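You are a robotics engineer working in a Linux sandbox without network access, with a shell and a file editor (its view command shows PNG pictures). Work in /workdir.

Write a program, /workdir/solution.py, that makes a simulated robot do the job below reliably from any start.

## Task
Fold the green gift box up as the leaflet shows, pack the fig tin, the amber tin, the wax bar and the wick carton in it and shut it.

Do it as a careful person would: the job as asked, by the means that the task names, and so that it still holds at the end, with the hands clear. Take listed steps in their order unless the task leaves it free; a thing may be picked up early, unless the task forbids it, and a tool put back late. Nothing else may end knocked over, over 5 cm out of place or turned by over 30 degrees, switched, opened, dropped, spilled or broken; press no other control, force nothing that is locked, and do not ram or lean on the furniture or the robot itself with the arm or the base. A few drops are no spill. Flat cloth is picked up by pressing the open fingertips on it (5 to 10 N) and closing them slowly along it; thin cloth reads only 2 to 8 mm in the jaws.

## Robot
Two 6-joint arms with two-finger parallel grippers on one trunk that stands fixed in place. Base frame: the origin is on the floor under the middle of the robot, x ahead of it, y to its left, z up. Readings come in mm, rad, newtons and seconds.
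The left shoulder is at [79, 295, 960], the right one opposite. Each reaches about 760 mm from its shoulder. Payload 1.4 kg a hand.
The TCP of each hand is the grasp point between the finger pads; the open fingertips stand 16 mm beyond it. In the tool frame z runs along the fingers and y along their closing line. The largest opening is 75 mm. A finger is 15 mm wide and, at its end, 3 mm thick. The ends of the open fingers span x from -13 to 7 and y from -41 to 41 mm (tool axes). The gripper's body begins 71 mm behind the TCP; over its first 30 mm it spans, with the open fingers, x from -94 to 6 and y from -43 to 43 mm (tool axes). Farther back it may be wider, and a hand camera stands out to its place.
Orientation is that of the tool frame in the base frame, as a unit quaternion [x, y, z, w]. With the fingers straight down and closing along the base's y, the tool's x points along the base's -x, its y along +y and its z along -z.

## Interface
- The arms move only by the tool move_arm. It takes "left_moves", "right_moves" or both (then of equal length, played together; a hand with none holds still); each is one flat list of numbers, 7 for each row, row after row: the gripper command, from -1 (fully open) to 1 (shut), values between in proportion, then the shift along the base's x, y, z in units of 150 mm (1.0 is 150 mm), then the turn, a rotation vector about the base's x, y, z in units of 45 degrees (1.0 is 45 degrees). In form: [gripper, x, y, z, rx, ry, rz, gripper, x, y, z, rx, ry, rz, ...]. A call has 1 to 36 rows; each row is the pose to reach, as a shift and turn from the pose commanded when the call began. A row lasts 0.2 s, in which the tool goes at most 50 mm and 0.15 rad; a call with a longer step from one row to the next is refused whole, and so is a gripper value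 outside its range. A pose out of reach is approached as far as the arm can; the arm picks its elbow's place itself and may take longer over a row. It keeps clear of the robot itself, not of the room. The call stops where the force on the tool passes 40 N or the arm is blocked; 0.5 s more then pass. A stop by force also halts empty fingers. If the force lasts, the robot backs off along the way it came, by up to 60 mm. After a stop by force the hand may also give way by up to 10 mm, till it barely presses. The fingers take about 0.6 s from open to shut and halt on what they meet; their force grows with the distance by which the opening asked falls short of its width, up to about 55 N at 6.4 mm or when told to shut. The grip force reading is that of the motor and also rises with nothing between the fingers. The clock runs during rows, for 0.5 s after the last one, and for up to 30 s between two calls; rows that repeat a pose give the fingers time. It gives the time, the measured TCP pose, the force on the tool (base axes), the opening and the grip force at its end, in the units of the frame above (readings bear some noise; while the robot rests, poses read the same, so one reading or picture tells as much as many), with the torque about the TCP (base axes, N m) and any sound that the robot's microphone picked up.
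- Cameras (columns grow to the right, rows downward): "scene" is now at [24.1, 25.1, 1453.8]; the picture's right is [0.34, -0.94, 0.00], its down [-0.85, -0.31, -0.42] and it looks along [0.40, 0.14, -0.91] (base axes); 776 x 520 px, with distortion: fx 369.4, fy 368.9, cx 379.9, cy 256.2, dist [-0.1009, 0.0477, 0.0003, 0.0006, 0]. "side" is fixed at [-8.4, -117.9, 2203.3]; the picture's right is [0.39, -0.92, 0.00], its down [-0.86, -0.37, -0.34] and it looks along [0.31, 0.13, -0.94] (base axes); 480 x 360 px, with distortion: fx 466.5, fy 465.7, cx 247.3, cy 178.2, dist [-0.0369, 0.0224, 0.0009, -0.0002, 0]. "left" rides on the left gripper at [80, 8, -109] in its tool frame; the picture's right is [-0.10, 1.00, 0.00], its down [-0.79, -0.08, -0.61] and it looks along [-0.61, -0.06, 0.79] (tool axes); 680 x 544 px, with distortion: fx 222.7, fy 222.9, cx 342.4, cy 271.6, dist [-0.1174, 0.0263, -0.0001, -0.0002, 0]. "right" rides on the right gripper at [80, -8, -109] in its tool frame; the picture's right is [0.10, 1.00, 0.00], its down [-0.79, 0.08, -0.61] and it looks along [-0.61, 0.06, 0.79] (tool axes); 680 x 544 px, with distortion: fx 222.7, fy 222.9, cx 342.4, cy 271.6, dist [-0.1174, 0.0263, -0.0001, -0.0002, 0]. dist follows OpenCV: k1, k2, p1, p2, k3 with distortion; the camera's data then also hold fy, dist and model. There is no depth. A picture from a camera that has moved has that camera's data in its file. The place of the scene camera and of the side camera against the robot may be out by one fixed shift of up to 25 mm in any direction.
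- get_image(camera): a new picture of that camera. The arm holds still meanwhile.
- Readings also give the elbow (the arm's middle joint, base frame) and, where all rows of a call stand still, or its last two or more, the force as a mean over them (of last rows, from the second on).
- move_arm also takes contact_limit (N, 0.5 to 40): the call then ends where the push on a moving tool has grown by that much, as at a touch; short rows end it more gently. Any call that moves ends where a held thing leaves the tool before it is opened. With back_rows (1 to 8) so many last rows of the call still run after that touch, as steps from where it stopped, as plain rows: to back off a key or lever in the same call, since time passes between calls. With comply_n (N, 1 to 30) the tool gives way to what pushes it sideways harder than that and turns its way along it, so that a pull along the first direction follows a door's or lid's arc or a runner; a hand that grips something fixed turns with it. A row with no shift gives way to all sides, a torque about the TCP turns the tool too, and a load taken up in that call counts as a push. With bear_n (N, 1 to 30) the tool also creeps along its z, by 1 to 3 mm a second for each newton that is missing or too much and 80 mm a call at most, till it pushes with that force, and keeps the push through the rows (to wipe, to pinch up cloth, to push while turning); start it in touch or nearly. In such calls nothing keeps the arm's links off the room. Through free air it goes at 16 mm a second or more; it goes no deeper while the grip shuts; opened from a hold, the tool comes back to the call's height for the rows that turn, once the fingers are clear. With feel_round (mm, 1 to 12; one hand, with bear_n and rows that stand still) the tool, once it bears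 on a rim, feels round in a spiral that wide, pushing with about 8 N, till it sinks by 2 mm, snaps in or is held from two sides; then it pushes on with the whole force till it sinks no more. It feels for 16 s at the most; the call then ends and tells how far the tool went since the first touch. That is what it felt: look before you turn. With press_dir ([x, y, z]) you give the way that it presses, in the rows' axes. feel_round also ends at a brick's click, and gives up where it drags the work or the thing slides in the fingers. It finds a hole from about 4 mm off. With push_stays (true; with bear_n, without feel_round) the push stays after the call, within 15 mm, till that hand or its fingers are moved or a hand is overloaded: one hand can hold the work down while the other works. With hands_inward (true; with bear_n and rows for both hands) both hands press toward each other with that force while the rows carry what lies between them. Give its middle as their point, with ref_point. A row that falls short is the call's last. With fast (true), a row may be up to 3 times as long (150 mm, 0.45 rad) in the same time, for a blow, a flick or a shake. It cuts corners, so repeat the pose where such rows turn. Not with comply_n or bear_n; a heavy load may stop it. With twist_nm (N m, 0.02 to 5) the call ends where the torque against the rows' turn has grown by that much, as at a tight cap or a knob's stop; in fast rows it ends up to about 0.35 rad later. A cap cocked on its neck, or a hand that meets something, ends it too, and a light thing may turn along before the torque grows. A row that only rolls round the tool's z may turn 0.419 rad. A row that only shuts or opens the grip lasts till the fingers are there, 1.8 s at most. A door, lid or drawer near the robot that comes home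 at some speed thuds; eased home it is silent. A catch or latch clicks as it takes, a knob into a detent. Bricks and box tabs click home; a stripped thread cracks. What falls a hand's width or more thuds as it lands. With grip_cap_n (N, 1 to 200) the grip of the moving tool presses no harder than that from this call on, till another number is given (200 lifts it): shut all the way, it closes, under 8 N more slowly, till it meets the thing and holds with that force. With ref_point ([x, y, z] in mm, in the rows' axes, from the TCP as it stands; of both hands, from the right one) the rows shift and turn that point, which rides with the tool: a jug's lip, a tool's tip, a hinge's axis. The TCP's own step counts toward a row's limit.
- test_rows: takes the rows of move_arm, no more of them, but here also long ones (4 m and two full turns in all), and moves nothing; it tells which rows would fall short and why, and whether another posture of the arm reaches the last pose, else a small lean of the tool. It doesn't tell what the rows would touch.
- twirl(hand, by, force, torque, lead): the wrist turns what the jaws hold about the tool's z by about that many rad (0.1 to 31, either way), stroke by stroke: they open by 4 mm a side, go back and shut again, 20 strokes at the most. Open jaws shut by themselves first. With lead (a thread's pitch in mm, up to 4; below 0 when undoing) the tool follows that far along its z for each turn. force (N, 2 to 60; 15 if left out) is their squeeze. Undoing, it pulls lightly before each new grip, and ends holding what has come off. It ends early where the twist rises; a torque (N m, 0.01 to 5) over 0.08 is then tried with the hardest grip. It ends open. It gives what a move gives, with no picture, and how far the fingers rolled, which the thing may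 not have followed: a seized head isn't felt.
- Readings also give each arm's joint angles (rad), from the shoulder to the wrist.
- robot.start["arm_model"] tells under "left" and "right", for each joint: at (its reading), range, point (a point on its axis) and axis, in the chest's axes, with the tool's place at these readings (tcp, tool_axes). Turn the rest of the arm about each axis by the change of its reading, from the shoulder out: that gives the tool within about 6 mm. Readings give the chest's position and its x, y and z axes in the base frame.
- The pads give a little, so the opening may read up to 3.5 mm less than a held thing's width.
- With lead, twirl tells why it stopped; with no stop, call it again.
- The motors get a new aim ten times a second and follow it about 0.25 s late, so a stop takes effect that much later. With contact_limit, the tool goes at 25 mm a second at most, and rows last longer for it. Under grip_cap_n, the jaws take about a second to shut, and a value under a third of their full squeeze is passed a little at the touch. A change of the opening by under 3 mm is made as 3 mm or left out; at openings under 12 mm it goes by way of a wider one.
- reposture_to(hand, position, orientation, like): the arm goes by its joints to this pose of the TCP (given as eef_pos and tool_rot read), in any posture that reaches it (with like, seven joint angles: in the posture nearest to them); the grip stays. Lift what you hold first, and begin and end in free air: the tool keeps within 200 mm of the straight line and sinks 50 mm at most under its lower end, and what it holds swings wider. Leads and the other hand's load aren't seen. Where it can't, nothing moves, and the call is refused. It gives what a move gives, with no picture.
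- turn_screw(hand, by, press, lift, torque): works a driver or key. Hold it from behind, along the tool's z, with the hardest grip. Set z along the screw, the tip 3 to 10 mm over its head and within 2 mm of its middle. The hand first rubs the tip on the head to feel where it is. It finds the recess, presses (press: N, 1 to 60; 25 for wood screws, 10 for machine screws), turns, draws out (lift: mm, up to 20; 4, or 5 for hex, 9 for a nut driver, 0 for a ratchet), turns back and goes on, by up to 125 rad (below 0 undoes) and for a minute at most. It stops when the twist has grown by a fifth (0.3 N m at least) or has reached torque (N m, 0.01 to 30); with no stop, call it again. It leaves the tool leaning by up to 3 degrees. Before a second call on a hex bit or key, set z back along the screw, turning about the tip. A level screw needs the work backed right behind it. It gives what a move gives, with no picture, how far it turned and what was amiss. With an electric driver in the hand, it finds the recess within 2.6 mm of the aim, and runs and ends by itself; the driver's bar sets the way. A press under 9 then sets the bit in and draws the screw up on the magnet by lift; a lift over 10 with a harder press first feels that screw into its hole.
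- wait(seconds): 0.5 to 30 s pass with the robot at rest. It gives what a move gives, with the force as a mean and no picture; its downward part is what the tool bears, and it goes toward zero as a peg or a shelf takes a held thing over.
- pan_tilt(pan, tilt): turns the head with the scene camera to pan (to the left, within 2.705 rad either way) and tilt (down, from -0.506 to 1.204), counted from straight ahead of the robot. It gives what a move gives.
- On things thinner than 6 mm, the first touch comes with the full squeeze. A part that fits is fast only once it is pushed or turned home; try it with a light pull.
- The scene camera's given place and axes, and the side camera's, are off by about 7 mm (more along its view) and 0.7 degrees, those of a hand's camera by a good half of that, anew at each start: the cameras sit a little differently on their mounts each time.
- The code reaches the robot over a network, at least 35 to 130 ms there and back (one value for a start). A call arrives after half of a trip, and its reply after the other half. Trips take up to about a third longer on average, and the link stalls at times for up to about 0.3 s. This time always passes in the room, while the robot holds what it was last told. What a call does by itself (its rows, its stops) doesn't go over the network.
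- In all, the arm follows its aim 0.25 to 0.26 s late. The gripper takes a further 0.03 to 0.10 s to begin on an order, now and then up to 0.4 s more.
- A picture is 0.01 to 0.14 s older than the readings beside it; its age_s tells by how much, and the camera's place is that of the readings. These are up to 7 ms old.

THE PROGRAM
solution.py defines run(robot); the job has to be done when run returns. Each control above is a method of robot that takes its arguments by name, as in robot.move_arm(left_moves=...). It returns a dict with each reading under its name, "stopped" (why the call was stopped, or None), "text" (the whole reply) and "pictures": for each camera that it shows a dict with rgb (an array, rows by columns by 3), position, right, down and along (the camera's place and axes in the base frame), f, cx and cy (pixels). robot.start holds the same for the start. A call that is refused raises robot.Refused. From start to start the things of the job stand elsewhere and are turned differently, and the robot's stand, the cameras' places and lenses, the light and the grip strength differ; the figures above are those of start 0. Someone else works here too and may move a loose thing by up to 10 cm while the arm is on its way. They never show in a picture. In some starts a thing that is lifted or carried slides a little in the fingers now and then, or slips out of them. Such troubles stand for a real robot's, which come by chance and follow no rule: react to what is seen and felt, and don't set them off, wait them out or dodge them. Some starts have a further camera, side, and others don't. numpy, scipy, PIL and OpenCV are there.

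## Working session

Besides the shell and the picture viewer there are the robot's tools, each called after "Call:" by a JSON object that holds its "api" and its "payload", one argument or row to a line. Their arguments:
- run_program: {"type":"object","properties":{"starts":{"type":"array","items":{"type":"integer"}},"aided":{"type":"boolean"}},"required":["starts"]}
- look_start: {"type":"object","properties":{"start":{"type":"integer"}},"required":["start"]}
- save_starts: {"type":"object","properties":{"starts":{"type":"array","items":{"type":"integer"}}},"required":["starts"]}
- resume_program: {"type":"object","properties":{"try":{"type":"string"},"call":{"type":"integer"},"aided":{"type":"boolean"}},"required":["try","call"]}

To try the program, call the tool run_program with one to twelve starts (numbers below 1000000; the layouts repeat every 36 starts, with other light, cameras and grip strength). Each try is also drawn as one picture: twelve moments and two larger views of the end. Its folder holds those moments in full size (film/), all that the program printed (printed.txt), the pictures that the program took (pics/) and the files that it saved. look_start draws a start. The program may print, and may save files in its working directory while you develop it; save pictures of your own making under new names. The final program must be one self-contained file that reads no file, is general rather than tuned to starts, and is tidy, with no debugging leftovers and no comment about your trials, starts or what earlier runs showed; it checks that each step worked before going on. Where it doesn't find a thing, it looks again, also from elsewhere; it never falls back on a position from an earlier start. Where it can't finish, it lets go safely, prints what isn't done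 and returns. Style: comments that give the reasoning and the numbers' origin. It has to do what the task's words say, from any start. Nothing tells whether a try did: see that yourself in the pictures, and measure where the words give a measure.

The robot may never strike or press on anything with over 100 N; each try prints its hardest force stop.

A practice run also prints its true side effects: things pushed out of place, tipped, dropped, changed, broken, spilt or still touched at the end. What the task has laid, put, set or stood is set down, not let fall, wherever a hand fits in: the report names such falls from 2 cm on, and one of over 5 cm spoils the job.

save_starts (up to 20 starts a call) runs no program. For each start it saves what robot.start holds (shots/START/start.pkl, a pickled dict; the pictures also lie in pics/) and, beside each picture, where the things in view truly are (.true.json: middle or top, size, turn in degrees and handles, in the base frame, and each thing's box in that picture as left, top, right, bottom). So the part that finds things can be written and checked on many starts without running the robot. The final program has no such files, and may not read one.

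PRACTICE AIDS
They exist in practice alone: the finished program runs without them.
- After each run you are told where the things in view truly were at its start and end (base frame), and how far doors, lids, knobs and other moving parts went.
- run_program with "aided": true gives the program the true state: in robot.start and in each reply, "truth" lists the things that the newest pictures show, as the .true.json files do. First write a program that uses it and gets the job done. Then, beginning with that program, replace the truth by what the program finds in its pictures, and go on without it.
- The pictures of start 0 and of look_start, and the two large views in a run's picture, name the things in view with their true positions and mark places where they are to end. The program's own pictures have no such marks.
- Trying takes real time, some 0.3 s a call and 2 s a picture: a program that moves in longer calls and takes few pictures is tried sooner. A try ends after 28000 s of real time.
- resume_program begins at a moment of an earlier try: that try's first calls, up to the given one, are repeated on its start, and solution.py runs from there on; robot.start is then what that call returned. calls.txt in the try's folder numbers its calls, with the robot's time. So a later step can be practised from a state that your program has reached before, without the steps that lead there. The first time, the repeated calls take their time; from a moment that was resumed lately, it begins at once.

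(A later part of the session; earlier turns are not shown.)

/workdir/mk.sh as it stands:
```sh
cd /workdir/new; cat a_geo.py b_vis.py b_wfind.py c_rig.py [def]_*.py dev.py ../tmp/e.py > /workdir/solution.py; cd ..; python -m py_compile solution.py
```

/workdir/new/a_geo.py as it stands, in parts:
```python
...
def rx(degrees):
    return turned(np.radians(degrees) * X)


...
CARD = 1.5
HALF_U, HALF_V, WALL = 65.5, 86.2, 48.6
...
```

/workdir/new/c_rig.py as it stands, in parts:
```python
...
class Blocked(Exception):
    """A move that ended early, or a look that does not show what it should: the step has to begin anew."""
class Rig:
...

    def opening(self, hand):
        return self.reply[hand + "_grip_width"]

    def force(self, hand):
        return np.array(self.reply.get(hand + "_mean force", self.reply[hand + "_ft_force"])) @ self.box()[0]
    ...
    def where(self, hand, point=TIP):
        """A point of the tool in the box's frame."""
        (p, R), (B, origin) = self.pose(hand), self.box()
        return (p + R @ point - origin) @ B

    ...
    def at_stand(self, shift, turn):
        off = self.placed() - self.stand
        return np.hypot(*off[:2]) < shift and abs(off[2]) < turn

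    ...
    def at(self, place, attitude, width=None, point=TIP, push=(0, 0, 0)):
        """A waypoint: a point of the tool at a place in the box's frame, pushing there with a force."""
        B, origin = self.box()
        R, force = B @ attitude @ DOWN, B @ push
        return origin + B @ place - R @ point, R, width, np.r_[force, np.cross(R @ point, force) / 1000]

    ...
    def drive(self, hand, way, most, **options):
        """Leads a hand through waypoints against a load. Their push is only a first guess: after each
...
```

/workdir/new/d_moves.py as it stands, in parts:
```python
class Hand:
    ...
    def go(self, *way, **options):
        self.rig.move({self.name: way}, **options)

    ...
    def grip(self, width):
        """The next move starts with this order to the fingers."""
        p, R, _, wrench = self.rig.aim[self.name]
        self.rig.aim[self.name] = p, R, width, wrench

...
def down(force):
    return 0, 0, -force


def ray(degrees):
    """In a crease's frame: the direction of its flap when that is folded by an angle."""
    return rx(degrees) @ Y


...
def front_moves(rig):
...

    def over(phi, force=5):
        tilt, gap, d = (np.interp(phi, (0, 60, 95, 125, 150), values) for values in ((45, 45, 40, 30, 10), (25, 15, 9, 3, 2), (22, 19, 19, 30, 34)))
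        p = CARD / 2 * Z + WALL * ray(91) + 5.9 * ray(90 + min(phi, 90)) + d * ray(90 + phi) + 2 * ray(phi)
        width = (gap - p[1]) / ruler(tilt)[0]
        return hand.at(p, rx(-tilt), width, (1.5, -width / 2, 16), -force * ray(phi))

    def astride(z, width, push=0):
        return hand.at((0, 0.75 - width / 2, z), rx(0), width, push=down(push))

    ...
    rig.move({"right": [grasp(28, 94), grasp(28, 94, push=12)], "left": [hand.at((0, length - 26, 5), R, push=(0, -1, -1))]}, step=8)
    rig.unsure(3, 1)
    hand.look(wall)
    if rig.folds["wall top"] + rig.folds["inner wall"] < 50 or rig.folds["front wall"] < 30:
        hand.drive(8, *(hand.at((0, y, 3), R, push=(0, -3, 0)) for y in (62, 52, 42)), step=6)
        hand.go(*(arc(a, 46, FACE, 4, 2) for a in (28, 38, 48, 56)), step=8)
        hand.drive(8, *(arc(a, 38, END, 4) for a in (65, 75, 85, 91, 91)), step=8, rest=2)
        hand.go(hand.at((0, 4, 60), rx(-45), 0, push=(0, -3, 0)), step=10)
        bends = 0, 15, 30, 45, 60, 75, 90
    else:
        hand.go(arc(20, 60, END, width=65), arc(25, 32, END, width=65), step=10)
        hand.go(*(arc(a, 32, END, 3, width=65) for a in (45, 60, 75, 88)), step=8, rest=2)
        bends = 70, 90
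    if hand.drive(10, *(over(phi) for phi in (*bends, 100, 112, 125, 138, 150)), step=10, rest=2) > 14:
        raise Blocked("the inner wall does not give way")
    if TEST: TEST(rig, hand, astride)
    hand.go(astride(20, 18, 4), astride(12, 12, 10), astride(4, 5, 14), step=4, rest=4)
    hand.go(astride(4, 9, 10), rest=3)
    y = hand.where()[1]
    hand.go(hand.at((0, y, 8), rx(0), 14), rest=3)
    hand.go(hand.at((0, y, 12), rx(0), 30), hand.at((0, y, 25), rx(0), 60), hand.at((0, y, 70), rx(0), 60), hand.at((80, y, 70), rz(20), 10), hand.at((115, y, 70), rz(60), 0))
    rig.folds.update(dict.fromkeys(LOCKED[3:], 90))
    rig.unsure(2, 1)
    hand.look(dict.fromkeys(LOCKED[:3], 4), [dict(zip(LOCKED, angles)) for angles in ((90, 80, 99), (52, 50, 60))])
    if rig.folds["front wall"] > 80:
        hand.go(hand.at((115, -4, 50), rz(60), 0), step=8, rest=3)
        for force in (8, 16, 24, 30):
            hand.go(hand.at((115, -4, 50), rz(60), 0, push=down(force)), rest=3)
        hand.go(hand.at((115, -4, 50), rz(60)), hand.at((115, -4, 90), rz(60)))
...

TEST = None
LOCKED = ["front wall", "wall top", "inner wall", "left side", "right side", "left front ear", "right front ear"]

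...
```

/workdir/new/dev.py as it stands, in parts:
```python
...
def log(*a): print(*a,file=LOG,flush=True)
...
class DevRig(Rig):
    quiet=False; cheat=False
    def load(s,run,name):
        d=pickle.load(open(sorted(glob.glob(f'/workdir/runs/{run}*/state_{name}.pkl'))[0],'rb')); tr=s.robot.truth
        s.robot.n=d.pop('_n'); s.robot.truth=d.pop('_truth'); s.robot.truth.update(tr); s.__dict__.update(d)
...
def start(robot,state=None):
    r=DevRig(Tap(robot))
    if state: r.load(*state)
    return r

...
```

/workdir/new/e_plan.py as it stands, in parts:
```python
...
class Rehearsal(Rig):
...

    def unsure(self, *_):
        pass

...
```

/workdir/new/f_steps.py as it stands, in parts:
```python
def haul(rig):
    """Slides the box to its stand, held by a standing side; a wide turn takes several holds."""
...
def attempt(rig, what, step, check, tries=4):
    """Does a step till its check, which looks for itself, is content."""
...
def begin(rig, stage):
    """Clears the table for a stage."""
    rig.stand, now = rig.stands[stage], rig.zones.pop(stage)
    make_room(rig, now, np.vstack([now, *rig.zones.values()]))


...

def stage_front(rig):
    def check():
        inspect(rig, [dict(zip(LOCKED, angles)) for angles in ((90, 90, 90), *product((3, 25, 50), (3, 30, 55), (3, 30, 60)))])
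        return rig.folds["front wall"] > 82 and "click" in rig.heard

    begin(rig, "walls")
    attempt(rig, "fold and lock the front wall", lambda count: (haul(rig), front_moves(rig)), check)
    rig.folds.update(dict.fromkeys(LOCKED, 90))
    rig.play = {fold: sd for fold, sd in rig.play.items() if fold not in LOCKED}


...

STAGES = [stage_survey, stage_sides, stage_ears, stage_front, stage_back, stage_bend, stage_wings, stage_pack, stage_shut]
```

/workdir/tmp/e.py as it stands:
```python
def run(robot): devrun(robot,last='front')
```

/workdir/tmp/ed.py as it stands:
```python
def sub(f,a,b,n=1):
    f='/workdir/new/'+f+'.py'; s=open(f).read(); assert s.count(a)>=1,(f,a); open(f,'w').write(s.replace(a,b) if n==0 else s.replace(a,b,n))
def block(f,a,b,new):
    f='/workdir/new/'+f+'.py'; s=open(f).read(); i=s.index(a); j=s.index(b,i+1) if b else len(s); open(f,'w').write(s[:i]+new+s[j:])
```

Call:
{"api": "run_program", "payload": {
  "starts": [13,0],
  "aided": true
}}

```text
start 13: the program ran to its end; ended at 548 s after 289 calls; force stops 1, the hardest at 41 N; side effects: none; picture: runs/088_start13/film.png
truly, at the start (base frame, mm): green gift box middle [398.0, -27.0, 741.0], turned -88.0 degrees; fig tin middle [269.0, -210.0, 749.0], turned -6.0 degrees; green gift box inside top [400.0, -27.0, 742.0], turned -88.0 degrees; amber tin middle [400.0, -235.0, 749.0], turned 120.0 degrees; wax bar middle [327.0, 194.0, 749.0], turned -88.0 degrees; wick carton middle [246.0, 240.0, 749.0], turned -96.0 degrees; green gift box right side middle [403.0, -138.0, 741.0], turned to -0.0 degrees (shut 90.0, open 0.0); green gift box right front ear middle [311.0, -141.0, 741.0], turned to -0.0 degrees (shut 90.0, open 0.0); green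 gift box left side middle [394.0, 83.0, 741.0], turned to -0.0 degrees (shut 90.0, open 0.0); green gift box left front ear middle [302.0, 80.0, 741.0], turned to -0.0 degrees (shut 90.0, open 0.0); green gift box right back ear middle [492.0, -134.0, 741.0], turned to 0.0 degrees (shut 90.0, open 0.0); green gift box front wall middle [308.0, -31.0, 741.0], turned to -0.0 degrees (shut 90.0, open 0.0); green gift box left back ear middle [483.0, 87.0, 741.0], turned to 0.0 degrees (shut 90.0, open 0.0); green gift box wall top middle [281.0, -32.0, 741.0], turned to -0.0 degrees (shut 90.0, open 0.0); green gift box inner wall middle [254.0, -33.0, 741.0], turned to -0.0 degrees (shut 90.0, open 0.0); green gift box back wall middle [488.0, -24.0, 741.0], turned to -0.0 degrees (shut 90.0, open 0.0)
truly, at the end (base frame, mm): green gift box middle [392.0, 11.0, 741.0], turned -178.0 degrees; fig tin middle [253.0, -260.0, 749.0], turned -161.0 degrees; green gift box inside top [392.0, 10.0, 743.0], turned -178.0 degrees; amber tin middle [332.0, -322.0, 749.0], turned 15.0 degrees; wax bar middle [319.0, 341.0, 749.0], turned 44.0 degrees; wick carton middle [246.0, 240.0, 749.0], turned -96.0 degrees; green gift box lid flap middle [401.0, -245.0, 741.0], turned to 0.0 degrees (shut 90.0, open 0.0); green gift box wall top middle [388.0, 107.0, 783.0], turned to 23.0 degrees (shut 90.0, open 0.0); green gift box inner wall middle [389.0, 89.0, 800.0], turned to 67.8 degrees (shut 90.0, open 0.0); green gift box lid middle [398.0, -164.0, 741.0], turned to 0.0 degrees (shut 90.0, open 0.0); green gift box right lid wing middle [298.0, -171.0, 741.0], turned to 0.4 degrees (shut 90.0, open 0.0); green gift box front wall middle [389.0, 92.0, 761.0], turned to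 52.2 degrees (shut 90.0, open 0.0); green gift box right front ear middle [331.0, 71.0, 767.0], turned to 90.5 degrees (shut 90.0, open 0.0); green gift box left front ear middle [447.0, 75.0, 766.0], turned to 91.6 degrees (shut 90.0, open 0.0); green gift box left lid wing middle [498.0, -164.0, 742.0], turned to 0.9 degrees (shut 90.0, open 0.0); green gift box back wall middle [395.0, -79.0, 741.0], turned to -0.0 degrees (shut 90.0, open 0.0)
truly, parts that move: green gift box right side turns from 90 (shut) to 0 (open) degrees: -0 at the start, -0 to 152.1 on the way, 86.7 at the end; green gift box right front ear turns from 90 (shut) to 0 (open) degrees: -0 at the start, -43.1 to 172 on the way, 90.5 at the end; green gift box left side turns from 90 (shut) to 0 (open) degrees: -0 at the start, -0 to 158 on the way, 88.2 at the end; green gift box left front ear turns from 90 (shut) to 0 (open) degrees: -0 at the start, -63.4 to 171.1 on the way, 91.6 at the end; green gift box right back ear turns from 90 (shut) to 0 (open) degrees: 0 at the start, -43.1 to 172 on the way, 92.5 at the end; green gift box front wall turns from 90 (shut) to 0 (open) degrees: -0 at the start, -0 to 90.8 on the way, 52.2 at the end; green gift box left back ear turns from 90 (shut) to 0 (open) degrees: 0 at the start, -63.3 to 171.8 on the way, 91.4 at the end; green gift box wall top turns from 90 (shut) to 0 (open) degrees: -0 at the start, -2.5 to 73.2 on the way, 23 at the end
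fold and lock the front wall: stopped in row 5 (left hand): the force on the tool passed its limit at 41 N (the readings are from after the stop); the commanded pose is now the measured one

start 0: the program ran to its end; ended at 585 s after 293 calls; force stops 0; side effects: none; picture: runs/088_start0/film.png
truly, at the start (base frame, mm): green gift box middle [463.0, 64.0, 741.0], turned -139.0 degrees; fig tin middle [475.0, -266.0, 749.0], turned -104.0 degrees; green gift box inside top [464.0, 63.0, 742.0], turned -139.0 degrees; amber tin middle [344.0, -116.0, 749.0], turned 149.0 degrees; wax bar middle [602.0, 284.0, 749.0], turned -70.0 degrees; wick carton middle [424.0, 386.0, 749.0], turned 168.0 degrees; green gift box inner wall middle [370.0, 174.0, 741.0], turned to -0.0 degrees (shut 90.0, open 0.0); green gift box wall top middle [387.0, 153.0, 741.0], turned to -0.0 degrees (shut 90.0, open 0.0); green gift box front wall middle [405.0, 133.0, 741.0], turned to -0.0 degrees (shut 90.0, open 0.0); green gift box right front ear middle [320.0, 63.0, 741.0], turned to -0.0 degrees (shut 90.0, open 0.0); green gift box left front ear middle [488.0, 206.0, 741.0], turned to -0.0 degrees (shut 90.0, open 0.0); green gift box right side middle [379.0, -7.0, 741.0], turned to -0.0 degrees (shut 90.0, open 0.0); green gift box left side middle [548.0, 136.0, 741.0], turned to -0.0 degrees (shut 90.0, open 0.0); kettle switch middle [557.0, -737.0, 838.0], turned to 0.0 degrees (shut 0.0, open 14.0); green gift box back wall middle [522.0, -4.0, 741.0], turned to -0.0 degrees (shut 90.0, open 0.0); kettle lid middle [655.0, -685.0, 1015.0], turned to -0.0 degrees (shut 0.0, open 82.0)
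truly, at the end (base frame, mm): green gift box middle [396.0, 42.0, 741.0], turned -179.0 degrees; fig tin middle [540.0, -286.0, 749.0], turned 151.0 degrees; green gift box inside top [396.0, 40.0, 743.0], turned -179.0 degrees; amber tin middle [320.0, -301.0, 749.0], turned 94.0 degrees; wax bar middle [602.0, 284.0, 749.0], turned -70.0 degrees; wick carton middle [424.0, 386.0, 749.0], turned 168.0 degrees; green gift box inner wall middle [395.0, 135.0, 798.0], turned to 71.5 degrees (shut 90.0, open 0.0); green gift box wall top middle [394.0, 146.0, 775.0], turned to 10.6 degrees (shut 90.0, open 0.0); green gift box lid flap middle [399.0, -215.0, 741.0], turned to 0.0 degrees (shut 90.0, open 0.0); green gift box front wall middle [395.0, 126.0, 757.0], turned to 40.8 degrees (shut 90.0, open 0.0); green gift box right front ear middle [338.0, 104.0, 765.0], turned to 90.0 degrees (shut 90.0, open 0.0); green gift box lid middle [398.0, -134.0, 741.0], turned to 0.1 degrees (shut 90.0, open 0.0); green gift box right lid wing middle [297.0, -138.0, 741.0], turned to 0.0 degrees (shut 90.0, open 0.0); green gift box left front ear middle [452.0, 105.0, 765.0], turned to 90.7 degrees (shut 90.0, open 0.0); green gift box left lid wing middle [498.0, -135.0, 742.0], turned to 0.9 degrees (shut 90.0, open 0.0); green gift box right side middle [309.0, 41.0, 766.0], turned to 89.9 degrees (shut 90.0, open 0.0)
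truly, parts that move: green gift box inner wall turns from 90 (shut) to 0 (open) degrees: -0 at the start, -0 to 129.4 on the way, 71.5 at the end; green gift box wall top turns from 90 (shut) to 0 (open) degrees: -0 at the start, -8.7 to 73.4 on the way, 10.6 at the end; green gift box front wall turns from 90 (shut) to 0 (open) degrees: -0 at the start, -0 to 90.6 on the way, 40.8 at the end; green gift box right front ear turns from 90 (shut) to 0 (open) degrees: -0 at the start, -73.2 to 171.8 on the way, 90 at the end; green gift box left front ear turns from 90 (shut) to 0 (open) degrees: -0 at the start, -73.8 to 169.8 on the way, 90.7 at the end; green gift box right side turns from 90 (shut) to 0 (open) degrees: -0 at the start, -0 to 160.4 on the way, 89.9 at the end; green gift box left side turns from 90 (shut) to 0 (open) degrees: -0 at the start, -0 to 160.5 on the way, 90.3 at the end; kettle switch turns from 0 (shut) to 14 (open) degrees: 0 at the start, 0 to 0 on the way, 0 at the end
put the fig tin aside: stopped in row 6 (right hand): the held thing left the tool; the commanded pose is now the measured one
```

```bash
cd /workdir; ./S 088 130 10
```

```text
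== 088_start0
PLAN [272 -344] [664 216 0] ('right', ('left', 0, 0), ('right', 0, 0, 0)) [460 70 -49]1.0 [390 0 0]1.0 [380 40 -88]0.9 [370 0 -122
  => put the fig tin aside False | rfe=92 lfe=91 rs=76 ls=80 lbe=92 rbe=92
   look 151 l  159/223 [-1 4 -2] box [375 40] -88 off [-8 5 -1] 0.5 ls=84(90) OFF
   look 191 l  152/179 [2 -4 -1] box [387 35] -89 off [-3 6 -2] 0.4 iw=59(60) wt=48(42) fw=50(52) OFF
   look 196 s  375/393  box [385 35] -88 off [-5 6 -2] 0.9 iw=55(60) wt=54(42) fw=50(52) OFF
  => fold and lock the front wall False | iw=60 wt=42 fw=52 rfe=90 lfe=89 rs=90 ls=90 lbe=92 rbe=92
   look 198 r  114/166 [-0 0 -1] box [384 34] -88 off [-6 5 -2] 0.8 wt=54(42) OFF
   look 204 l  199/244 [2 -2 -1] box [385 35] -88 off [-7 4 -3] 0.6 tilt 1 wt=54(42) OFF
   look 206 l  237/247 [0 -1 1] box [387 35] -88 off [-6 4 -1] 0.7 iw=53(60) wt=48(42) fw=53(52) OFF
   look 221 l  120/184 [-1 -9 0] box [393 35] -88 off [-4 6 -2] 1.0 tilt 1 iw=52(71) wt=45(13) fw=52(44) OFF
== 088_start13
PLAN [184 -400] [560 172 -2] ('left', ('left', 0, 0), ('left', 0, 0, 0)) [383 -27 2]1.0 [380 0 0]0.9 [380 20 -88]0.9 [370 0 -122]1
   look 91 s  310/352  box [380 3] -1 off [-15 1 -2] 0.3 rs=87(86) rbe=-33(-19) OFF
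   look 99 s  316/352  box [380 3] -1 off [-15 1 -2] 0.3 lfe=93(92) ls=84(82) rbe=-33(-19) OFF
   look 107 s  297/339  box [380 3] -1 off [-15 1 -2] 0.3 lbe=92(92) ls=78(76) rbe=-33(-19) OFF
   look 115 s  346/358  box [380 2] -1 off [-15 0 -2] 0.3 rs=79(77) rfe=93(92) rbe=-33(-19) OFF
   look 192 l  157/195 [3 -6 -2] box [383 16] -89 off [-14 2 -2] 0.8 iw=57(60) fw=50(50) wt=47(41) OFF
  => fold and lock the front wall False | rs=87 rfe=90 ls=88 lfe=89 rbe=93 fw=50 lbe=92 wt=41 iw=60
   look 221 l  108/162 [-2 -9 0] box [389 13] -90 off [-12 1 -1] 0.4 iw=51(69) fw=54(39) wt=44(20) OFF
   look 226 s  455/502  box [386 14] -90 off [-15 2 -1] 0.4 iw=40(68) fw=35(40) wt=55(20) OFF
  => fold and lock the front wall False | rs=87 rfe=90 ls=89 lfe=92 rbe=93 fw=40 lbe=92 wt=20 iw=68
```

```bash
cd /workdir; f(){ sed 's/ w0.0 g[34].//; s/^ \. //' | cut -c1-100; }; awk '/front wall 0/,/look 192/' runs/088_start13/log.txt | tail -20 | f; grep -A7 -m1 "put the fig tin aside 0" runs/088_start0/log.txt | tail -5 | f
```

```text
173  l [-67 -60 36] is [-66 -61 35] F [-4 -1 1]  fw=90
174  l [-67 -60 36] is [-67 -60 35] F [-3 -2 0]  
175  l [-70 -60 60] is [-68 -61 59] F [1 3 -2]  fw=86
176  l [-79 -60 65] is [-73 -63 68] F [0 -1 -2] w33.4 g0  wt=21
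177  l [-74 -60 62] is [-71 -60 64] F [-2 1 3] w40.5 g0  wt=23
178  l [-69 -60 57] is [-67 -61 59] F [-2 -0 3] w45.4 g0  fw=90 iw=6 wt=26
179  l [-65 -60 51] is [-64 -60 54] F [-2 1 4] w49.6 g0  iw=9 wt=33
180  l [-62 -60 45] is [-60 -61 49] F [-2 -0 5] w52.6 g1  iw=12 wt=41
181  l [-60 -60 41] is [-57 -61 45] F [-2 -4 5] w49.8 g1  iw=13 wt=53
182  l [-58 -60 36] is [-55 -60 39] F [-2 -3 6] w46.9 g1  iw=15 wt=67
183  l [-56 -60 34] is [-55 -61 35] F [-2 -2 6] w46.9 g1  iw=23 wt=70
184  l [-53 -60 29] is [-56 -60 29] F [-3 -1 6] w44.1 g2  iw=42 wt=71
185  l [-51 -60 24] is [-53 -61 24] F [-2 -3 6] w41.2 g1  iw=50
186  l [-52 -60 21] is [-54 -61 21] F [-1 -2 4] w34.8 g1  iw=64 wt=73
187  l [-54 -60 18] is [-56 -61 18] F [-1 -2 4] w28.1 g1  iw=76
188  l [-64 -60 4] is [-65 -60 4] F [1 1 16] w7.0 g44  iw=109 lfe=90 rfe=90 wt=71
189  l [-62 -60 4] is [-64 -61 2] F [-1 -1 3] w8.6 g2  
190  l [-64 -60 8] is [-62 -59 5] F [2 1 -1] w14.4 g1  iw=104 wt=68
191  l [-64 55 70] is [-67 52 68] F [-2 -3 0]  fw=50 iw=60 ls=88 wt=41
   look 192 l  157/195 [3 -6 -2] box [383 16] -89 off [-14 2 -2] 0.8 iw=57(60) fw=50(50) wt=47(41) O
126  r [86 -267 7] is [87 -267 7] F [-2 -0 2] w71.0 g0  
127  r [86 -267 7] is [86 -267 5] F [1 0 1] w48.2 g11  
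    STOP 128 row 6 (right hand): the held thing left the tool; the comma
128  r [154 -283 25] is [100 -271 24] F [-6 -1 0] w22.2 g0 ['stopped in row 6 (right hand): the held
BLOCKED stopped in row 6 (right hand): the held thing left the tool; the commanded pose is now the m
```

```bash
cd /workdir; python - <<'E'
import sys; sys.path.insert(0,'tmp')
from ed import *
block('d_moves','    def over(phi','        p = CARD / 2 * Z + WALL * ray(91)','''    def over(phi):
        tilt, gap, d, force = (np.interp(phi, (0, 60, 100, 112, 125, 150), values) for values in (
            (45, 45, 40, 36, 30, 10), (25, 15, 9, 5, 3, 2), (22, 11, 10, 18, 26, 30), (5, 8, 9, 6, 5, 4)))
''')
sub('d_moves','''    if hand.drive(10, *(over(phi) for phi in (*bends, 100, 112''','''    if hand.drive(14, *(over(phi) for phi in (*bends, 100, 100, 112''')
block('d_moves','    if TEST:','    hand.go(hand.at((0, y, 8), rx(0), 14)','''    hand.go(astride(24, 22, 2), step=6)
    hand.grip(0)
    hand.go(hand.at((0, -3, 24), rx(0), push=down(3)), rest=6, grip_cap_n=12)
    hand.go(hand.at((0, -3, 22), rx(0), push=down(16)), hand.at((0, -3, 5), rx(0), push=down(20)), step=6, rest=3)
    y = hand.where()[1]
    hand.go(hand.at((0, y, 6), rx(0), 12), rest=3, grip_cap_n=200)
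''')
sub('d_moves','    hand.go(hand.at((0, y, 8), rx(0), 14), rest=3)\n','')
sub('d_moves','TEST = None\n','')
sub('f_steps','''    begin(rig, "walls")
    attempt''','''    attempt''')
sub('f_steps','def stage_front(','''def stage_turn(rig):
    begin(rig, "walls")
    attempt(rig, "turn the box", lambda count: haul(rig), lambda: rig.at_stand(12, 4))


def stage_front(''')
sub('f_steps','stage_ears, stage_front','stage_ears, stage_turn, stage_front')
E
grep SAVED runs/088*/log.txt; echo "def run(robot): devrun(robot,('088_start13','ears'),last='front')" > tmp/e.py; sh mk.sh
```

```text
runs/088_start0/log.txt:SAVED survey at call 22
runs/088_start0/log.txt:SAVED sides at call 91
runs/088_start0/log.txt:SAVED ears at call 123
runs/088_start13/log.txt:SAVED survey at call 22
runs/088_start13/log.txt:SAVED sides at call 91
runs/088_start13/log.txt:SAVED ears at call 123
```

```bash
cd /workdir; sed -i 's/def load(s,run,name)/def restore(s,run,name)/; s/r.load(\*state)/r.restore(*state)/' new/dev.py; sh mk.sh; cat > T <<'E'
#!/bin/sh
# T run from-pattern to-pattern [tail]
d=$(ls -d /workdir/runs/${1}* | tail -1); awk "/$2/,/$3/" $d/log.txt | sed 's/ w0.0 g[34].//; s/^ \. //' | cut -c1-${5:-105} | tail -${4:-30}
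E
chmod +x T
```

```text
(no output)
```

Call:
{"api": "resume_program", "payload": {
  "try": "088_start13",
  "call": 123,
  "aided": true
}}

```text
start 13: the program ran to its end; ended at 562 s after 178 calls; force stops 2, the hardest at 90 N; side effects: none; picture: runs/089_start13/film.png
truly, at the start (base frame, mm): green gift box middle [398.0, -27.0, 741.0], turned -88.0 degrees; fig tin middle [269.0, -210.0, 749.0], turned -6.0 degrees; green gift box inside top [400.0, -27.0, 742.0], turned -88.0 degrees; amber tin middle [400.0, -235.0, 749.0], turned 120.0 degrees; wax bar middle [327.0, 194.0, 749.0], turned -88.0 degrees; wick carton middle [246.0, 240.0, 749.0], turned -96.0 degrees; green gift box right side middle [403.0, -138.0, 741.0], turned to -0.0 degrees (shut 90.0, open 0.0); green gift box right front ear middle [311.0, -141.0, 741.0], turned to -0.0 degrees (shut 90.0, open 0.0); green gift box left side middle [394.0, 83.0, 741.0], turned to -0.0 degrees (shut 90.0, open 0.0); green gift box left front ear middle [302.0, 80.0, 741.0], turned to -0.0 degrees (shut 90.0, open 0.0); green gift box right back ear middle [492.0, -134.0, 741.0], turned to 0.0 degrees (shut 90.0, open 0.0); green gift box front wall middle [308.0, -31.0, 741.0], turned to -0.0 degrees (shut 90.0, open 0.0); green gift box left back ear middle [483.0, 87.0, 741.0], turned to 0.0 degrees (shut 90.0, open 0.0); green gift box wall top middle [281.0, -32.0, 741.0], turned to -0.0 degrees (shut 90.0, open 0.0); green gift box inner wall middle [254.0, -33.0, 741.0], turned to -0.0 degrees (shut 90.0, open 0.0); green gift box back wall middle [488.0, -24.0, 741.0], turned to -0.0 degrees (shut 90.0, open 0.0)
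truly, at the end (base frame, mm): green gift box middle [394.0, -4.0, 741.0], turned -176.0 degrees; fig tin middle [253.0, -260.0, 749.0], turned -161.0 degrees; green gift box inside top [394.0, -6.0, 743.0], turned -176.0 degrees; amber tin middle [332.0, -322.0, 749.0], turned 15.0 degrees; wax bar middle [319.0, 341.0, 749.0], turned 45.0 degrees; wick carton middle [246.0, 240.0, 749.0], turned -96.0 degrees; green gift box lid flap middle [414.0, -260.0, 742.0], turned to 1.2 degrees (shut 90.0, open 0.0); green gift box lid middle [408.0, -179.0, 741.0], turned to -0.0 degrees (shut 90.0, open 0.0); green gift box right lid wing middle [308.0, -190.0, 741.0], turned to 0.5 degrees (shut 90.0, open 0.0); green gift box wall top middle [387.0, 98.0, 777.0], turned to 25.4 degrees (shut 90.0, open 0.0); green gift box inner wall middle [388.0, 81.0, 794.0], turned to 74.2 degrees (shut 90.0, open 0.0); green gift box front wall middle [388.0, 79.0, 758.0], turned to 42.1 degrees (shut 90.0, open 0.0); green gift box right back ear middle [338.0, -79.0, 767.0], turned to 73.6 degrees (shut 90.0, open 0.0); green gift box back wall middle [401.0, -94.0, 741.0], turned to -0.0 degrees (shut 90.0, open 0.0); green gift box right front ear middle [331.0, 54.0, 767.0], turned to 90.4 degrees (shut 90.0, open 0.0); green gift box left lid wing middle [508.0, -175.0, 742.0], turned to 0.9 degrees (shut 90.0, open 0.0)
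truly, parts that move: green gift box right side turns from 90 (shut) to 0 (open) degrees: -0 at the start, -0 to 152.1 on the way, 86.6 at the end; green gift box right front ear turns from 90 (shut) to 0 (open) degrees: -0 at the start, -43.1 to 172 on the way, 90.4 at the end; green gift box left side turns from 90 (shut) to 0 (open) degrees: -0 at the start, -0 to 158 on the way, 88.7 at the end; green gift box left front ear turns from 90 (shut) to 0 (open) degrees: -0 at the start, -63.4 to 171.1 on the way, 89.8 at the end; green gift box right back ear turns from 90 (shut) to 0 (open) degrees: 0 at the start, -43.1 to 172 on the way, 73.6 at the end; green gift box front wall turns from 90 (shut) to 0 (open) degrees: -0 at the start, -0 to 90.8 on the way, 42.1 at the end; green gift box left back ear turns from 90 (shut) to 0 (open) degrees: 0 at the start, -63.3 to 171.8 on the way, 91.1 at the end; green gift box wall top turns from 90 (shut) to 0 (open) degrees: -0 at the start, -14 to 98.2 on the way, 25.4 at the end
fold and lock the front wall: stopped in row 6 (left hand): the force on the tool passed its limit at 90 N (the readings are from after the stop); the commanded pose is now the measured one
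fold and lock the front wall: stopped in row 6 (left hand): the force on the tool passed its limit at 42 N (the readings are from after the stop); the commanded pose is now the measured one
```

```bash
cd /workdir; ./T 089 "front wall 0" "=> fold and" 38 | head -30; grep SAVED runs/089*/log.txt
```

```text
169  l [-89 -60 27] is [-90 -61 28] F [-5 -1 -0]  fw=53 iw=2 wt=20
170  l [-84 -60 33] is [-82 -60 33] F [-3 2 -4]  fw=64
171  l [-78 -60 35] is [-78 -61 33] F [-3 1 -2]  fw=70
172  l [-71 -60 36] is [-71 -61 34] F [-4 0 -2]  fw=82
173  l [-67 -60 36] is [-66 -61 34] F [-4 -1 0]  fw=90
174  l [-67 -60 36] is [-66 -62 34] F [-2 1 0]  
175  l [-70 -60 60] is [-68 -61 59] F [-1 0 0]  fw=85
176  l [-79 -60 65] is [-73 -64 68] F [0 -1 -1] w33.4 g0  wt=23
177  l [-74 -60 60] is [-71 -61 61] F [-2 -1 3] w39.3 g0  fw=87 wt=25
178  l [-70 -60 55] is [-68 -61 56] F [-1 0 3] w43.3 g0  fw=90 iw=5 wt=27
179  l [-68 -60 49] is [-66 -60 52] F [-2 0 4] w43.3 g0  iw=6 wt=33
180  l [-66 -60 45] is [-63 -61 50] F [-2 -0 5] w40.7 g2  iw=8 wt=39
181  l [-64 -60 42] is [-61 -61 46] F [-3 -3 6] w40.7 g1  iw=10 wt=48
182  l [-62 -60 39] is [-59 -61 43] F [-2 -1 6] w36.9 g2  wt=60
183  l [-62 -60 39] is [-59 -61 39] F [-0 0 6] w34.2 g2  fw=88 wt=78
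184  l [-62 -60 39] is [-59 -61 39] F [0 1 6] w34.4 g2  
185  l [-56 -60 34] is [-59 -62 37] F [-4 -0 6] w37.4 g0  iw=18 wt=80
186  l [-52 -60 27] is [-53 -62 28] F [-2 -3 6] w37.4 g1  iw=21 wt=94
187  l [-53 -60 25] is [-55 -61 26] F [-2 -3 5] w32.1 g1  iw=31 lfe=90 wt=98
188  l [-55 -60 22] is [-55 -61 25] F [-1 -3 5] w26.0 g1  iw=42 rfe=91
189  l [-55 -60 24] is [-57 -61 24] F [-3 -3 2] w21.9 g2  iw=54
190  l [-62 -60 24] is [-61 -60 23] F [4 3 2] w16.1 g13  iw=67 wt=95
191  l [-62 -60 5] is [-60 -61 18] F [-2 -1 28] w16.3 g15  
192  l [-60 -60 6] is [-59 -61 21] F [-4 -3 5] w15.8 g36  iw=70 wt=93
193  l [-60 55 70] is [-65 50 68] F [-1 -2 0] ['the right forearm leant on something, up to 6 N'] iw=38 w
   look 194 l  143/149 [1 -6 -1] box [384 17] -89 off [-14 3 -1] -0.2 wt=82(84) iw=99(38) fw=90(89) OFF
195  l [-61 55 50] is [-64 55 50] F [1 1 1]  wt=82
196  l [-61 55 50] is [-64 54 48] F [-2 -2 8]  
197  l [-61 55 50] is [-65 53 46] F [-1 -1 15]  
198  l [-61 55 50] is [-64 51 43] F [-0 1 22]  wt=91
SAVED turn at call 153
```

```bash
cd /workdir; ./T 089 "front wall 1" "BLOCKED" 22 130 | grep -v "^   look"
```

```text
210  r [25 -85 21] is [25 -82 20] F [1 -2 1] w1.5 g58  rs=92 BOX[400 16 743 -90 1]
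211  l [-181 -60 25] is [-182 -58 23] F [1 1 1]  
212  l [-177 -60 7] is [-177 -59 7] F [-0 0 2]  
214  r [25 -85 21] is [26 -84 16] F [2 -0 14] w1.7 g58  BOX[401 17 741 -90 0]
214  l [-140 -60 5] is [-138 -62 3] F [-1 0 0]  
216  l [-71 -60 32] is [-72 -61 33] F [-2 -3 2] w65.4 g0  fw=71 iw=40 wt=64
217  l [-43 -60 50] is [-42 -60 51] F [-3 -2 0] w65.5 g1  fw=85 iw=38 wt=56
218  l [-64 -60 43] is [-65 -62 34] F [2 2 4] w41.0 g1  fw=67 iw=45 lfe=88 wt=70
219  l [-62 -60 39] is [-62 -63 36] F [-0 0 -1] w38.2 g0  
220  l [-62 -60 39] is [-62 -63 36] F [-2 -1 -0] w35.0 g11  iw=56 wt=61
221  l [-62 -60 39] is [-62 -62 36] F [-1 1 -1] w35.0 g10  
222  l [-56 -60 34] is [-61 -63 36] F [-6 -0 3] w34.6 g7  fw=69 iw=59 lfe=95 wt=58
223  l [-52 -60 27] is [-54 -62 32] F [-5 -2 6] w37.6 g3  fw=78 iw=66 lfe=98 wt=53
224  l [-53 -60 25] is [-55 -62 33] F [-5 -2 8] w32.7 g17  fw=81 iw=90 wt=33
225  l [-55 -60 22] is [-54 -61 34] F [-4 -3 9] w27.9 g19  fw=86 iw=120 wt=5
226  l [-55 -60 24] is [-54 -61 34] F [-5 -2 8] w23.6 g18  fw=90 iw=126
227  l [-62 -60 24] is [-57 -60 33] F [2 2 7] w21.1 g7  iw=115 lfe=96 wt=24
    STOP 228 row 6 (left hand): the force on the tool passed its limit a
228  l [-62 -60 5] is [-62 -65 2] F [-0 -1 2] w10.4 g3 ['stops so far: 1, the hardest at 90 N', 'stopped in row 6 (left hand): the
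BLOCKED stopped in row 6 (left hand): the force on the tool passed its limit at 90 N (the readings are from after the stop); the c
```

```bash
cd /workdir; python - <<'E'
import sys; sys.path.insert(0,'tmp')
from ed import *
block('d_moves','    def over(phi','        p = CARD / 2 * Z + WALL * ray(91)','''    def over(phi, fresh=True):
        tilt, gap, d, force = (np.interp(phi, (0, 60, 100, 112, 125, 150), values) for values in (
            (45, 45, 40, 36, 30, 10), (25, 15, 9, 5, 3, 2), (22, 13, 13, 22, 30, 38), (5, 7, 8, 6, 5, 4)))
        if not fresh:
            gap, d, force = 2, max(d, 32), 3
''')
sub('d_moves','        bends = 0, 15, 30, 45, 60, 75, 90\n','        way = [over(phi) for phi in (0, 15, 30, 45, 60, 75, 90, 100, 112, 125, 138, 150)]\n')
sub('d_moves','        bends = 70, 90\n','        way = [over(phi, False) for phi in (85, 100, 112, 125, 138, 150)]\n')
sub('d_moves','hand.drive(14, *(over(phi) for phi in (*bends, 100, 100, 112, 125, 138, 150)), step=10, rest=2) > 14','hand.drive(12, *way, step=10, rest=2) > 12')
block('d_moves','    hand.go(astride(24, 22, 2)','    y = hand.where()[1]','''    hand.go(astride(9, 22, 2), step=6, rest=2)
    hand.grip(0)
    hand.go(hand.at((0, -3, 9), rx(0), push=down(1)), rest=7, grip_cap_n=14)
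    if rig.opening("left") > 11 or hand.where()[2] > 20:
        raise Blocked("the inner wall does not come down")
    hand.go(hand.at((0, -3, 9), rx(0), push=down(8)), hand.at((0, -3, 3), rx(0), push=down(18)), step=3, rest=3)
''')
sub('e_plan','''    def unsure(self, *_):''','''    def opening(self, hand):
        return 0

    def unsure(self, *_):''')
E
echo "def run(robot): devrun(robot,('089','turn'),last='front')" > tmp/e.py; sh mk.sh
```

```text
(no output)
```

Call:
{"api": "resume_program", "payload": {
  "try": "089_start13",
  "call": 153,
  "aided": true
}}

```text
start 13: the program ran to its end; ended at 531 s after 129 calls; force stops 0; side effects: none; picture: runs/090_start13/film.png
truly, at the start (base frame, mm): green gift box middle [398.0, -27.0, 741.0], turned -88.0 degrees; fig tin middle [269.0, -210.0, 749.0], turned -6.0 degrees; green gift box inside top [400.0, -27.0, 742.0], turned -88.0 degrees; amber tin middle [400.0, -235.0, 749.0], turned 120.0 degrees; wax bar middle [327.0, 194.0, 749.0], turned -88.0 degrees; wick carton middle [246.0, 240.0, 749.0], turned -96.0 degrees; green gift box right side middle [403.0, -138.0, 741.0], turned to -0.0 degrees (shut 90.0, open 0.0); green gift box right front ear middle [311.0, -141.0, 741.0], turned to -0.0 degrees (shut 90.0, open 0.0); green gift box left side middle [394.0, 83.0, 741.0], turned to -0.0 degrees (shut 90.0, open 0.0); green gift box left front ear middle [302.0, 80.0, 741.0], turned to -0.0 degrees (shut 90.0, open 0.0); green gift box right back ear middle [492.0, -134.0, 741.0], turned to 0.0 degrees (shut 90.0, open 0.0); green gift box front wall middle [308.0, -31.0, 741.0], turned to -0.0 degrees (shut 90.0, open 0.0); green gift box left back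 ear middle [483.0, 87.0, 741.0], turned to 0.0 degrees (shut 90.0, open 0.0); green gift box wall top middle [281.0, -32.0, 741.0], turned to -0.0 degrees (shut 90.0, open 0.0); green gift box inner wall middle [254.0, -33.0, 741.0], turned to -0.0 degrees (shut 90.0, open 0.0); green gift box back wall middle [488.0, -24.0, 741.0], turned to -0.0 degrees (shut 90.0, open 0.0)
truly, at the end (base frame, mm): green gift box middle [403.0, 14.0, 741.0], turned -179.0 degrees; fig tin middle [253.0, -260.0, 749.0], turned -161.0 degrees; green gift box inside top [403.0, 13.0, 743.0], turned -179.0 degrees; amber tin middle [332.0, -322.0, 749.0], turned 15.0 degrees; wax bar middle [319.0, 341.0, 749.0], turned 45.0 degrees; wick carton middle [246.0, 240.0, 749.0], turned -96.0 degrees; green gift box lid flap middle [408.0, -243.0, 741.0], turned to 0.0 degrees (shut 90.0, open 0.0); green gift box wall top middle [402.0, 109.0, 783.0], turned to 36.1 degrees (shut 90.0, open 0.0); green gift box lid middle [406.0, -161.0, 741.0], turned to 0.0 degrees (shut 90.0, open 0.0); green gift box inner wall middle [402.0, 87.0, 794.0], turned to 70.1 degrees (shut 90.0, open 0.0); green gift box right lid wing middle [306.0, -166.0, 741.0], turned to 0.5 degrees (shut 90.0, open 0.0); green gift box front wall middle [402.0, 95.0, 761.0], turned to 52.4 degrees (shut 90.0, open 0.0); green gift box right front ear middle [344.0, 75.0, 767.0], turned to 90.4 degrees (shut 90.0, open 0.0); green gift box left front ear middle [460.0, 77.0, 766.0], turned to 91.6 degrees (shut 90.0, open 0.0); green gift box left lid wing middle [507.0, -163.0, 742.0], turned to 0.9 degrees (shut 90.0, open 0.0); green gift box right back ear middle [343.0, -51.0, 767.0], turned to 87.7 degrees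 (shut 90.0, open 0.0)
truly, parts that move: green gift box right side turns from 90 (shut) to 0 (open) degrees: -0 at the start, -0 to 91.8 on the way, 86.6 at the end; green gift box right front ear turns from 90 (shut) to 0 (open) degrees: -0 at the start, -0 to 92.2 on the way, 90.4 at the end; green gift box left side turns from 90 (shut) to 0 (open) degrees: -0 at the start, -0 to 91.8 on the way, 88.7 at the end; green gift box left front ear turns from 90 (shut) to 0 (open) degrees: -0 at the start, -0 to 137.2 on the way, 91.6 at the end; green gift box right back ear turns from 90 (shut) to 0 (open) degrees: 0 at the start, 0 to 92.9 on the way, 87.7 at the end; green gift box front wall turns from 90 (shut) to 0 (open) degrees: -0 at the start, -0 to 90.8 on the way, 52.4 at the end; green gift box left back ear turns from 90 (shut) to 0 (open) degrees: 0 at the start, 0 to 91.8 on the way, 91.5 at the end; green gift box wall top turns from 90 (shut) to 0 (open) degrees: -0 at the start, -6.6 to 73.2 on the way, 36.1 at the end
fold and lock the front wall: the inner wall does not come down
fold and lock the front wall: the inner wall does not come down
fold and lock the front wall: the inner wall does not come down
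```

```bash
cd /workdir; ./T 090 "front wall 0" "=> fold and" 26
```

```text
174  l [-67 -60 36] is [-67 -62 34] F [-3 0 -1]  
175  l [-70 -60 60] is [-68 -62 59] F [-0 2 -2]  fw=86
176  l [-79 -60 65] is [-73 -62 68] F [0 0 -3] w33.4 g0  wt=22
177  l [-74 -60 61] is [-71 -62 61] F [-2 -0 3] w39.3 g0  fw=88
178  l [-70 -60 55] is [-69 -61 56] F [-2 1 3] w43.3 g0  fw=90 iw=3 wt=25
179  l [-67 -60 50] is [-66 -62 52] F [-2 1 4] w43.3 g0  iw=6 wt=33
180  l [-65 -60 45] is [-63 -62 49] F [-3 0 6] w43.3 g1  iw=8 wt=41
181  l [-63 -60 41] is [-61 -62 46] F [-3 -3 5] w43.3 g1  iw=10 wt=49
182  l [-61 -60 38] is [-59 -62 41] F [-2 -0 6] w40.7 g2  wt=65
183  l [-60 -60 37] is [-58 -61 40] F [-2 -2 7] w38.0 g2  iw=13 wt=69
184  l [-54 -60 31] is [-58 -61 33] F [-4 -2 8] w41.2 g1  iw=33 wt=71
185  l [-51 -60 24] is [-53 -62 24] F [-2 -3 6] w41.2 g1  iw=50
186  l [-51 -60 19] is [-53 -62 20] F [-1 -3 5] w35.5 g1  iw=63 wt=73
187  l [-53 -60 15] is [-55 -61 15] F [-2 -3 4] w29.8 g1  iw=75
188  l [-55 -60 9] is [-56 -62 11] F [-3 -3 4] w21.9 g1  iw=87
189  l [-62 -60 9] is [-64 -60 11] F [1 2 1] w7.0 g41  iw=109 lfe=90 rfe=90 wt=71
190  l [-62 -60 3] is [-65 -61 7] F [0 -0 22] w7.0 g41  
191  l [-65 -60 6] is [-63 -61 5] F [2 2 0] w12.2 g1  iw=106 wt=69
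192  l [-65 55 70] is [-66 54 70] F [-2 -6 0]  fw=52 iw=61 wt=41
   look 193 l  169/191 [2 -5 -1] box [383 17] -89 off [-13 3 -1] -0.0 wt=47(41) iw=57(61) fw=52(52) OFF
194  l [-208 -21 129] is [-210 -22 128] F [0 5 0]  
195  r [25 -86 21] is [26 -85 20] F [-0 3 1] w1.5 g58  rs=90 BOX[398 15 742 -90 0]
196  r [25 -86 84] is [27 -88 81] F [0 -0 -2] w39.5 g0  rs=87
197  r [241 -28 129] is [242 -29 128] F [-1 -3 -0] w39.5 g0  
   look 198 s  391/413  box [383 17] -89 off [-15 2 -1] 0.5 wt=55(41) iw=54(61) fw=49(52) OFF
  => fold and lock the front wall False | rs=87 rfe=90 ls=88 lfe=89 rbe=93 fw=52 lbe=92 wt=41 iw=61
```

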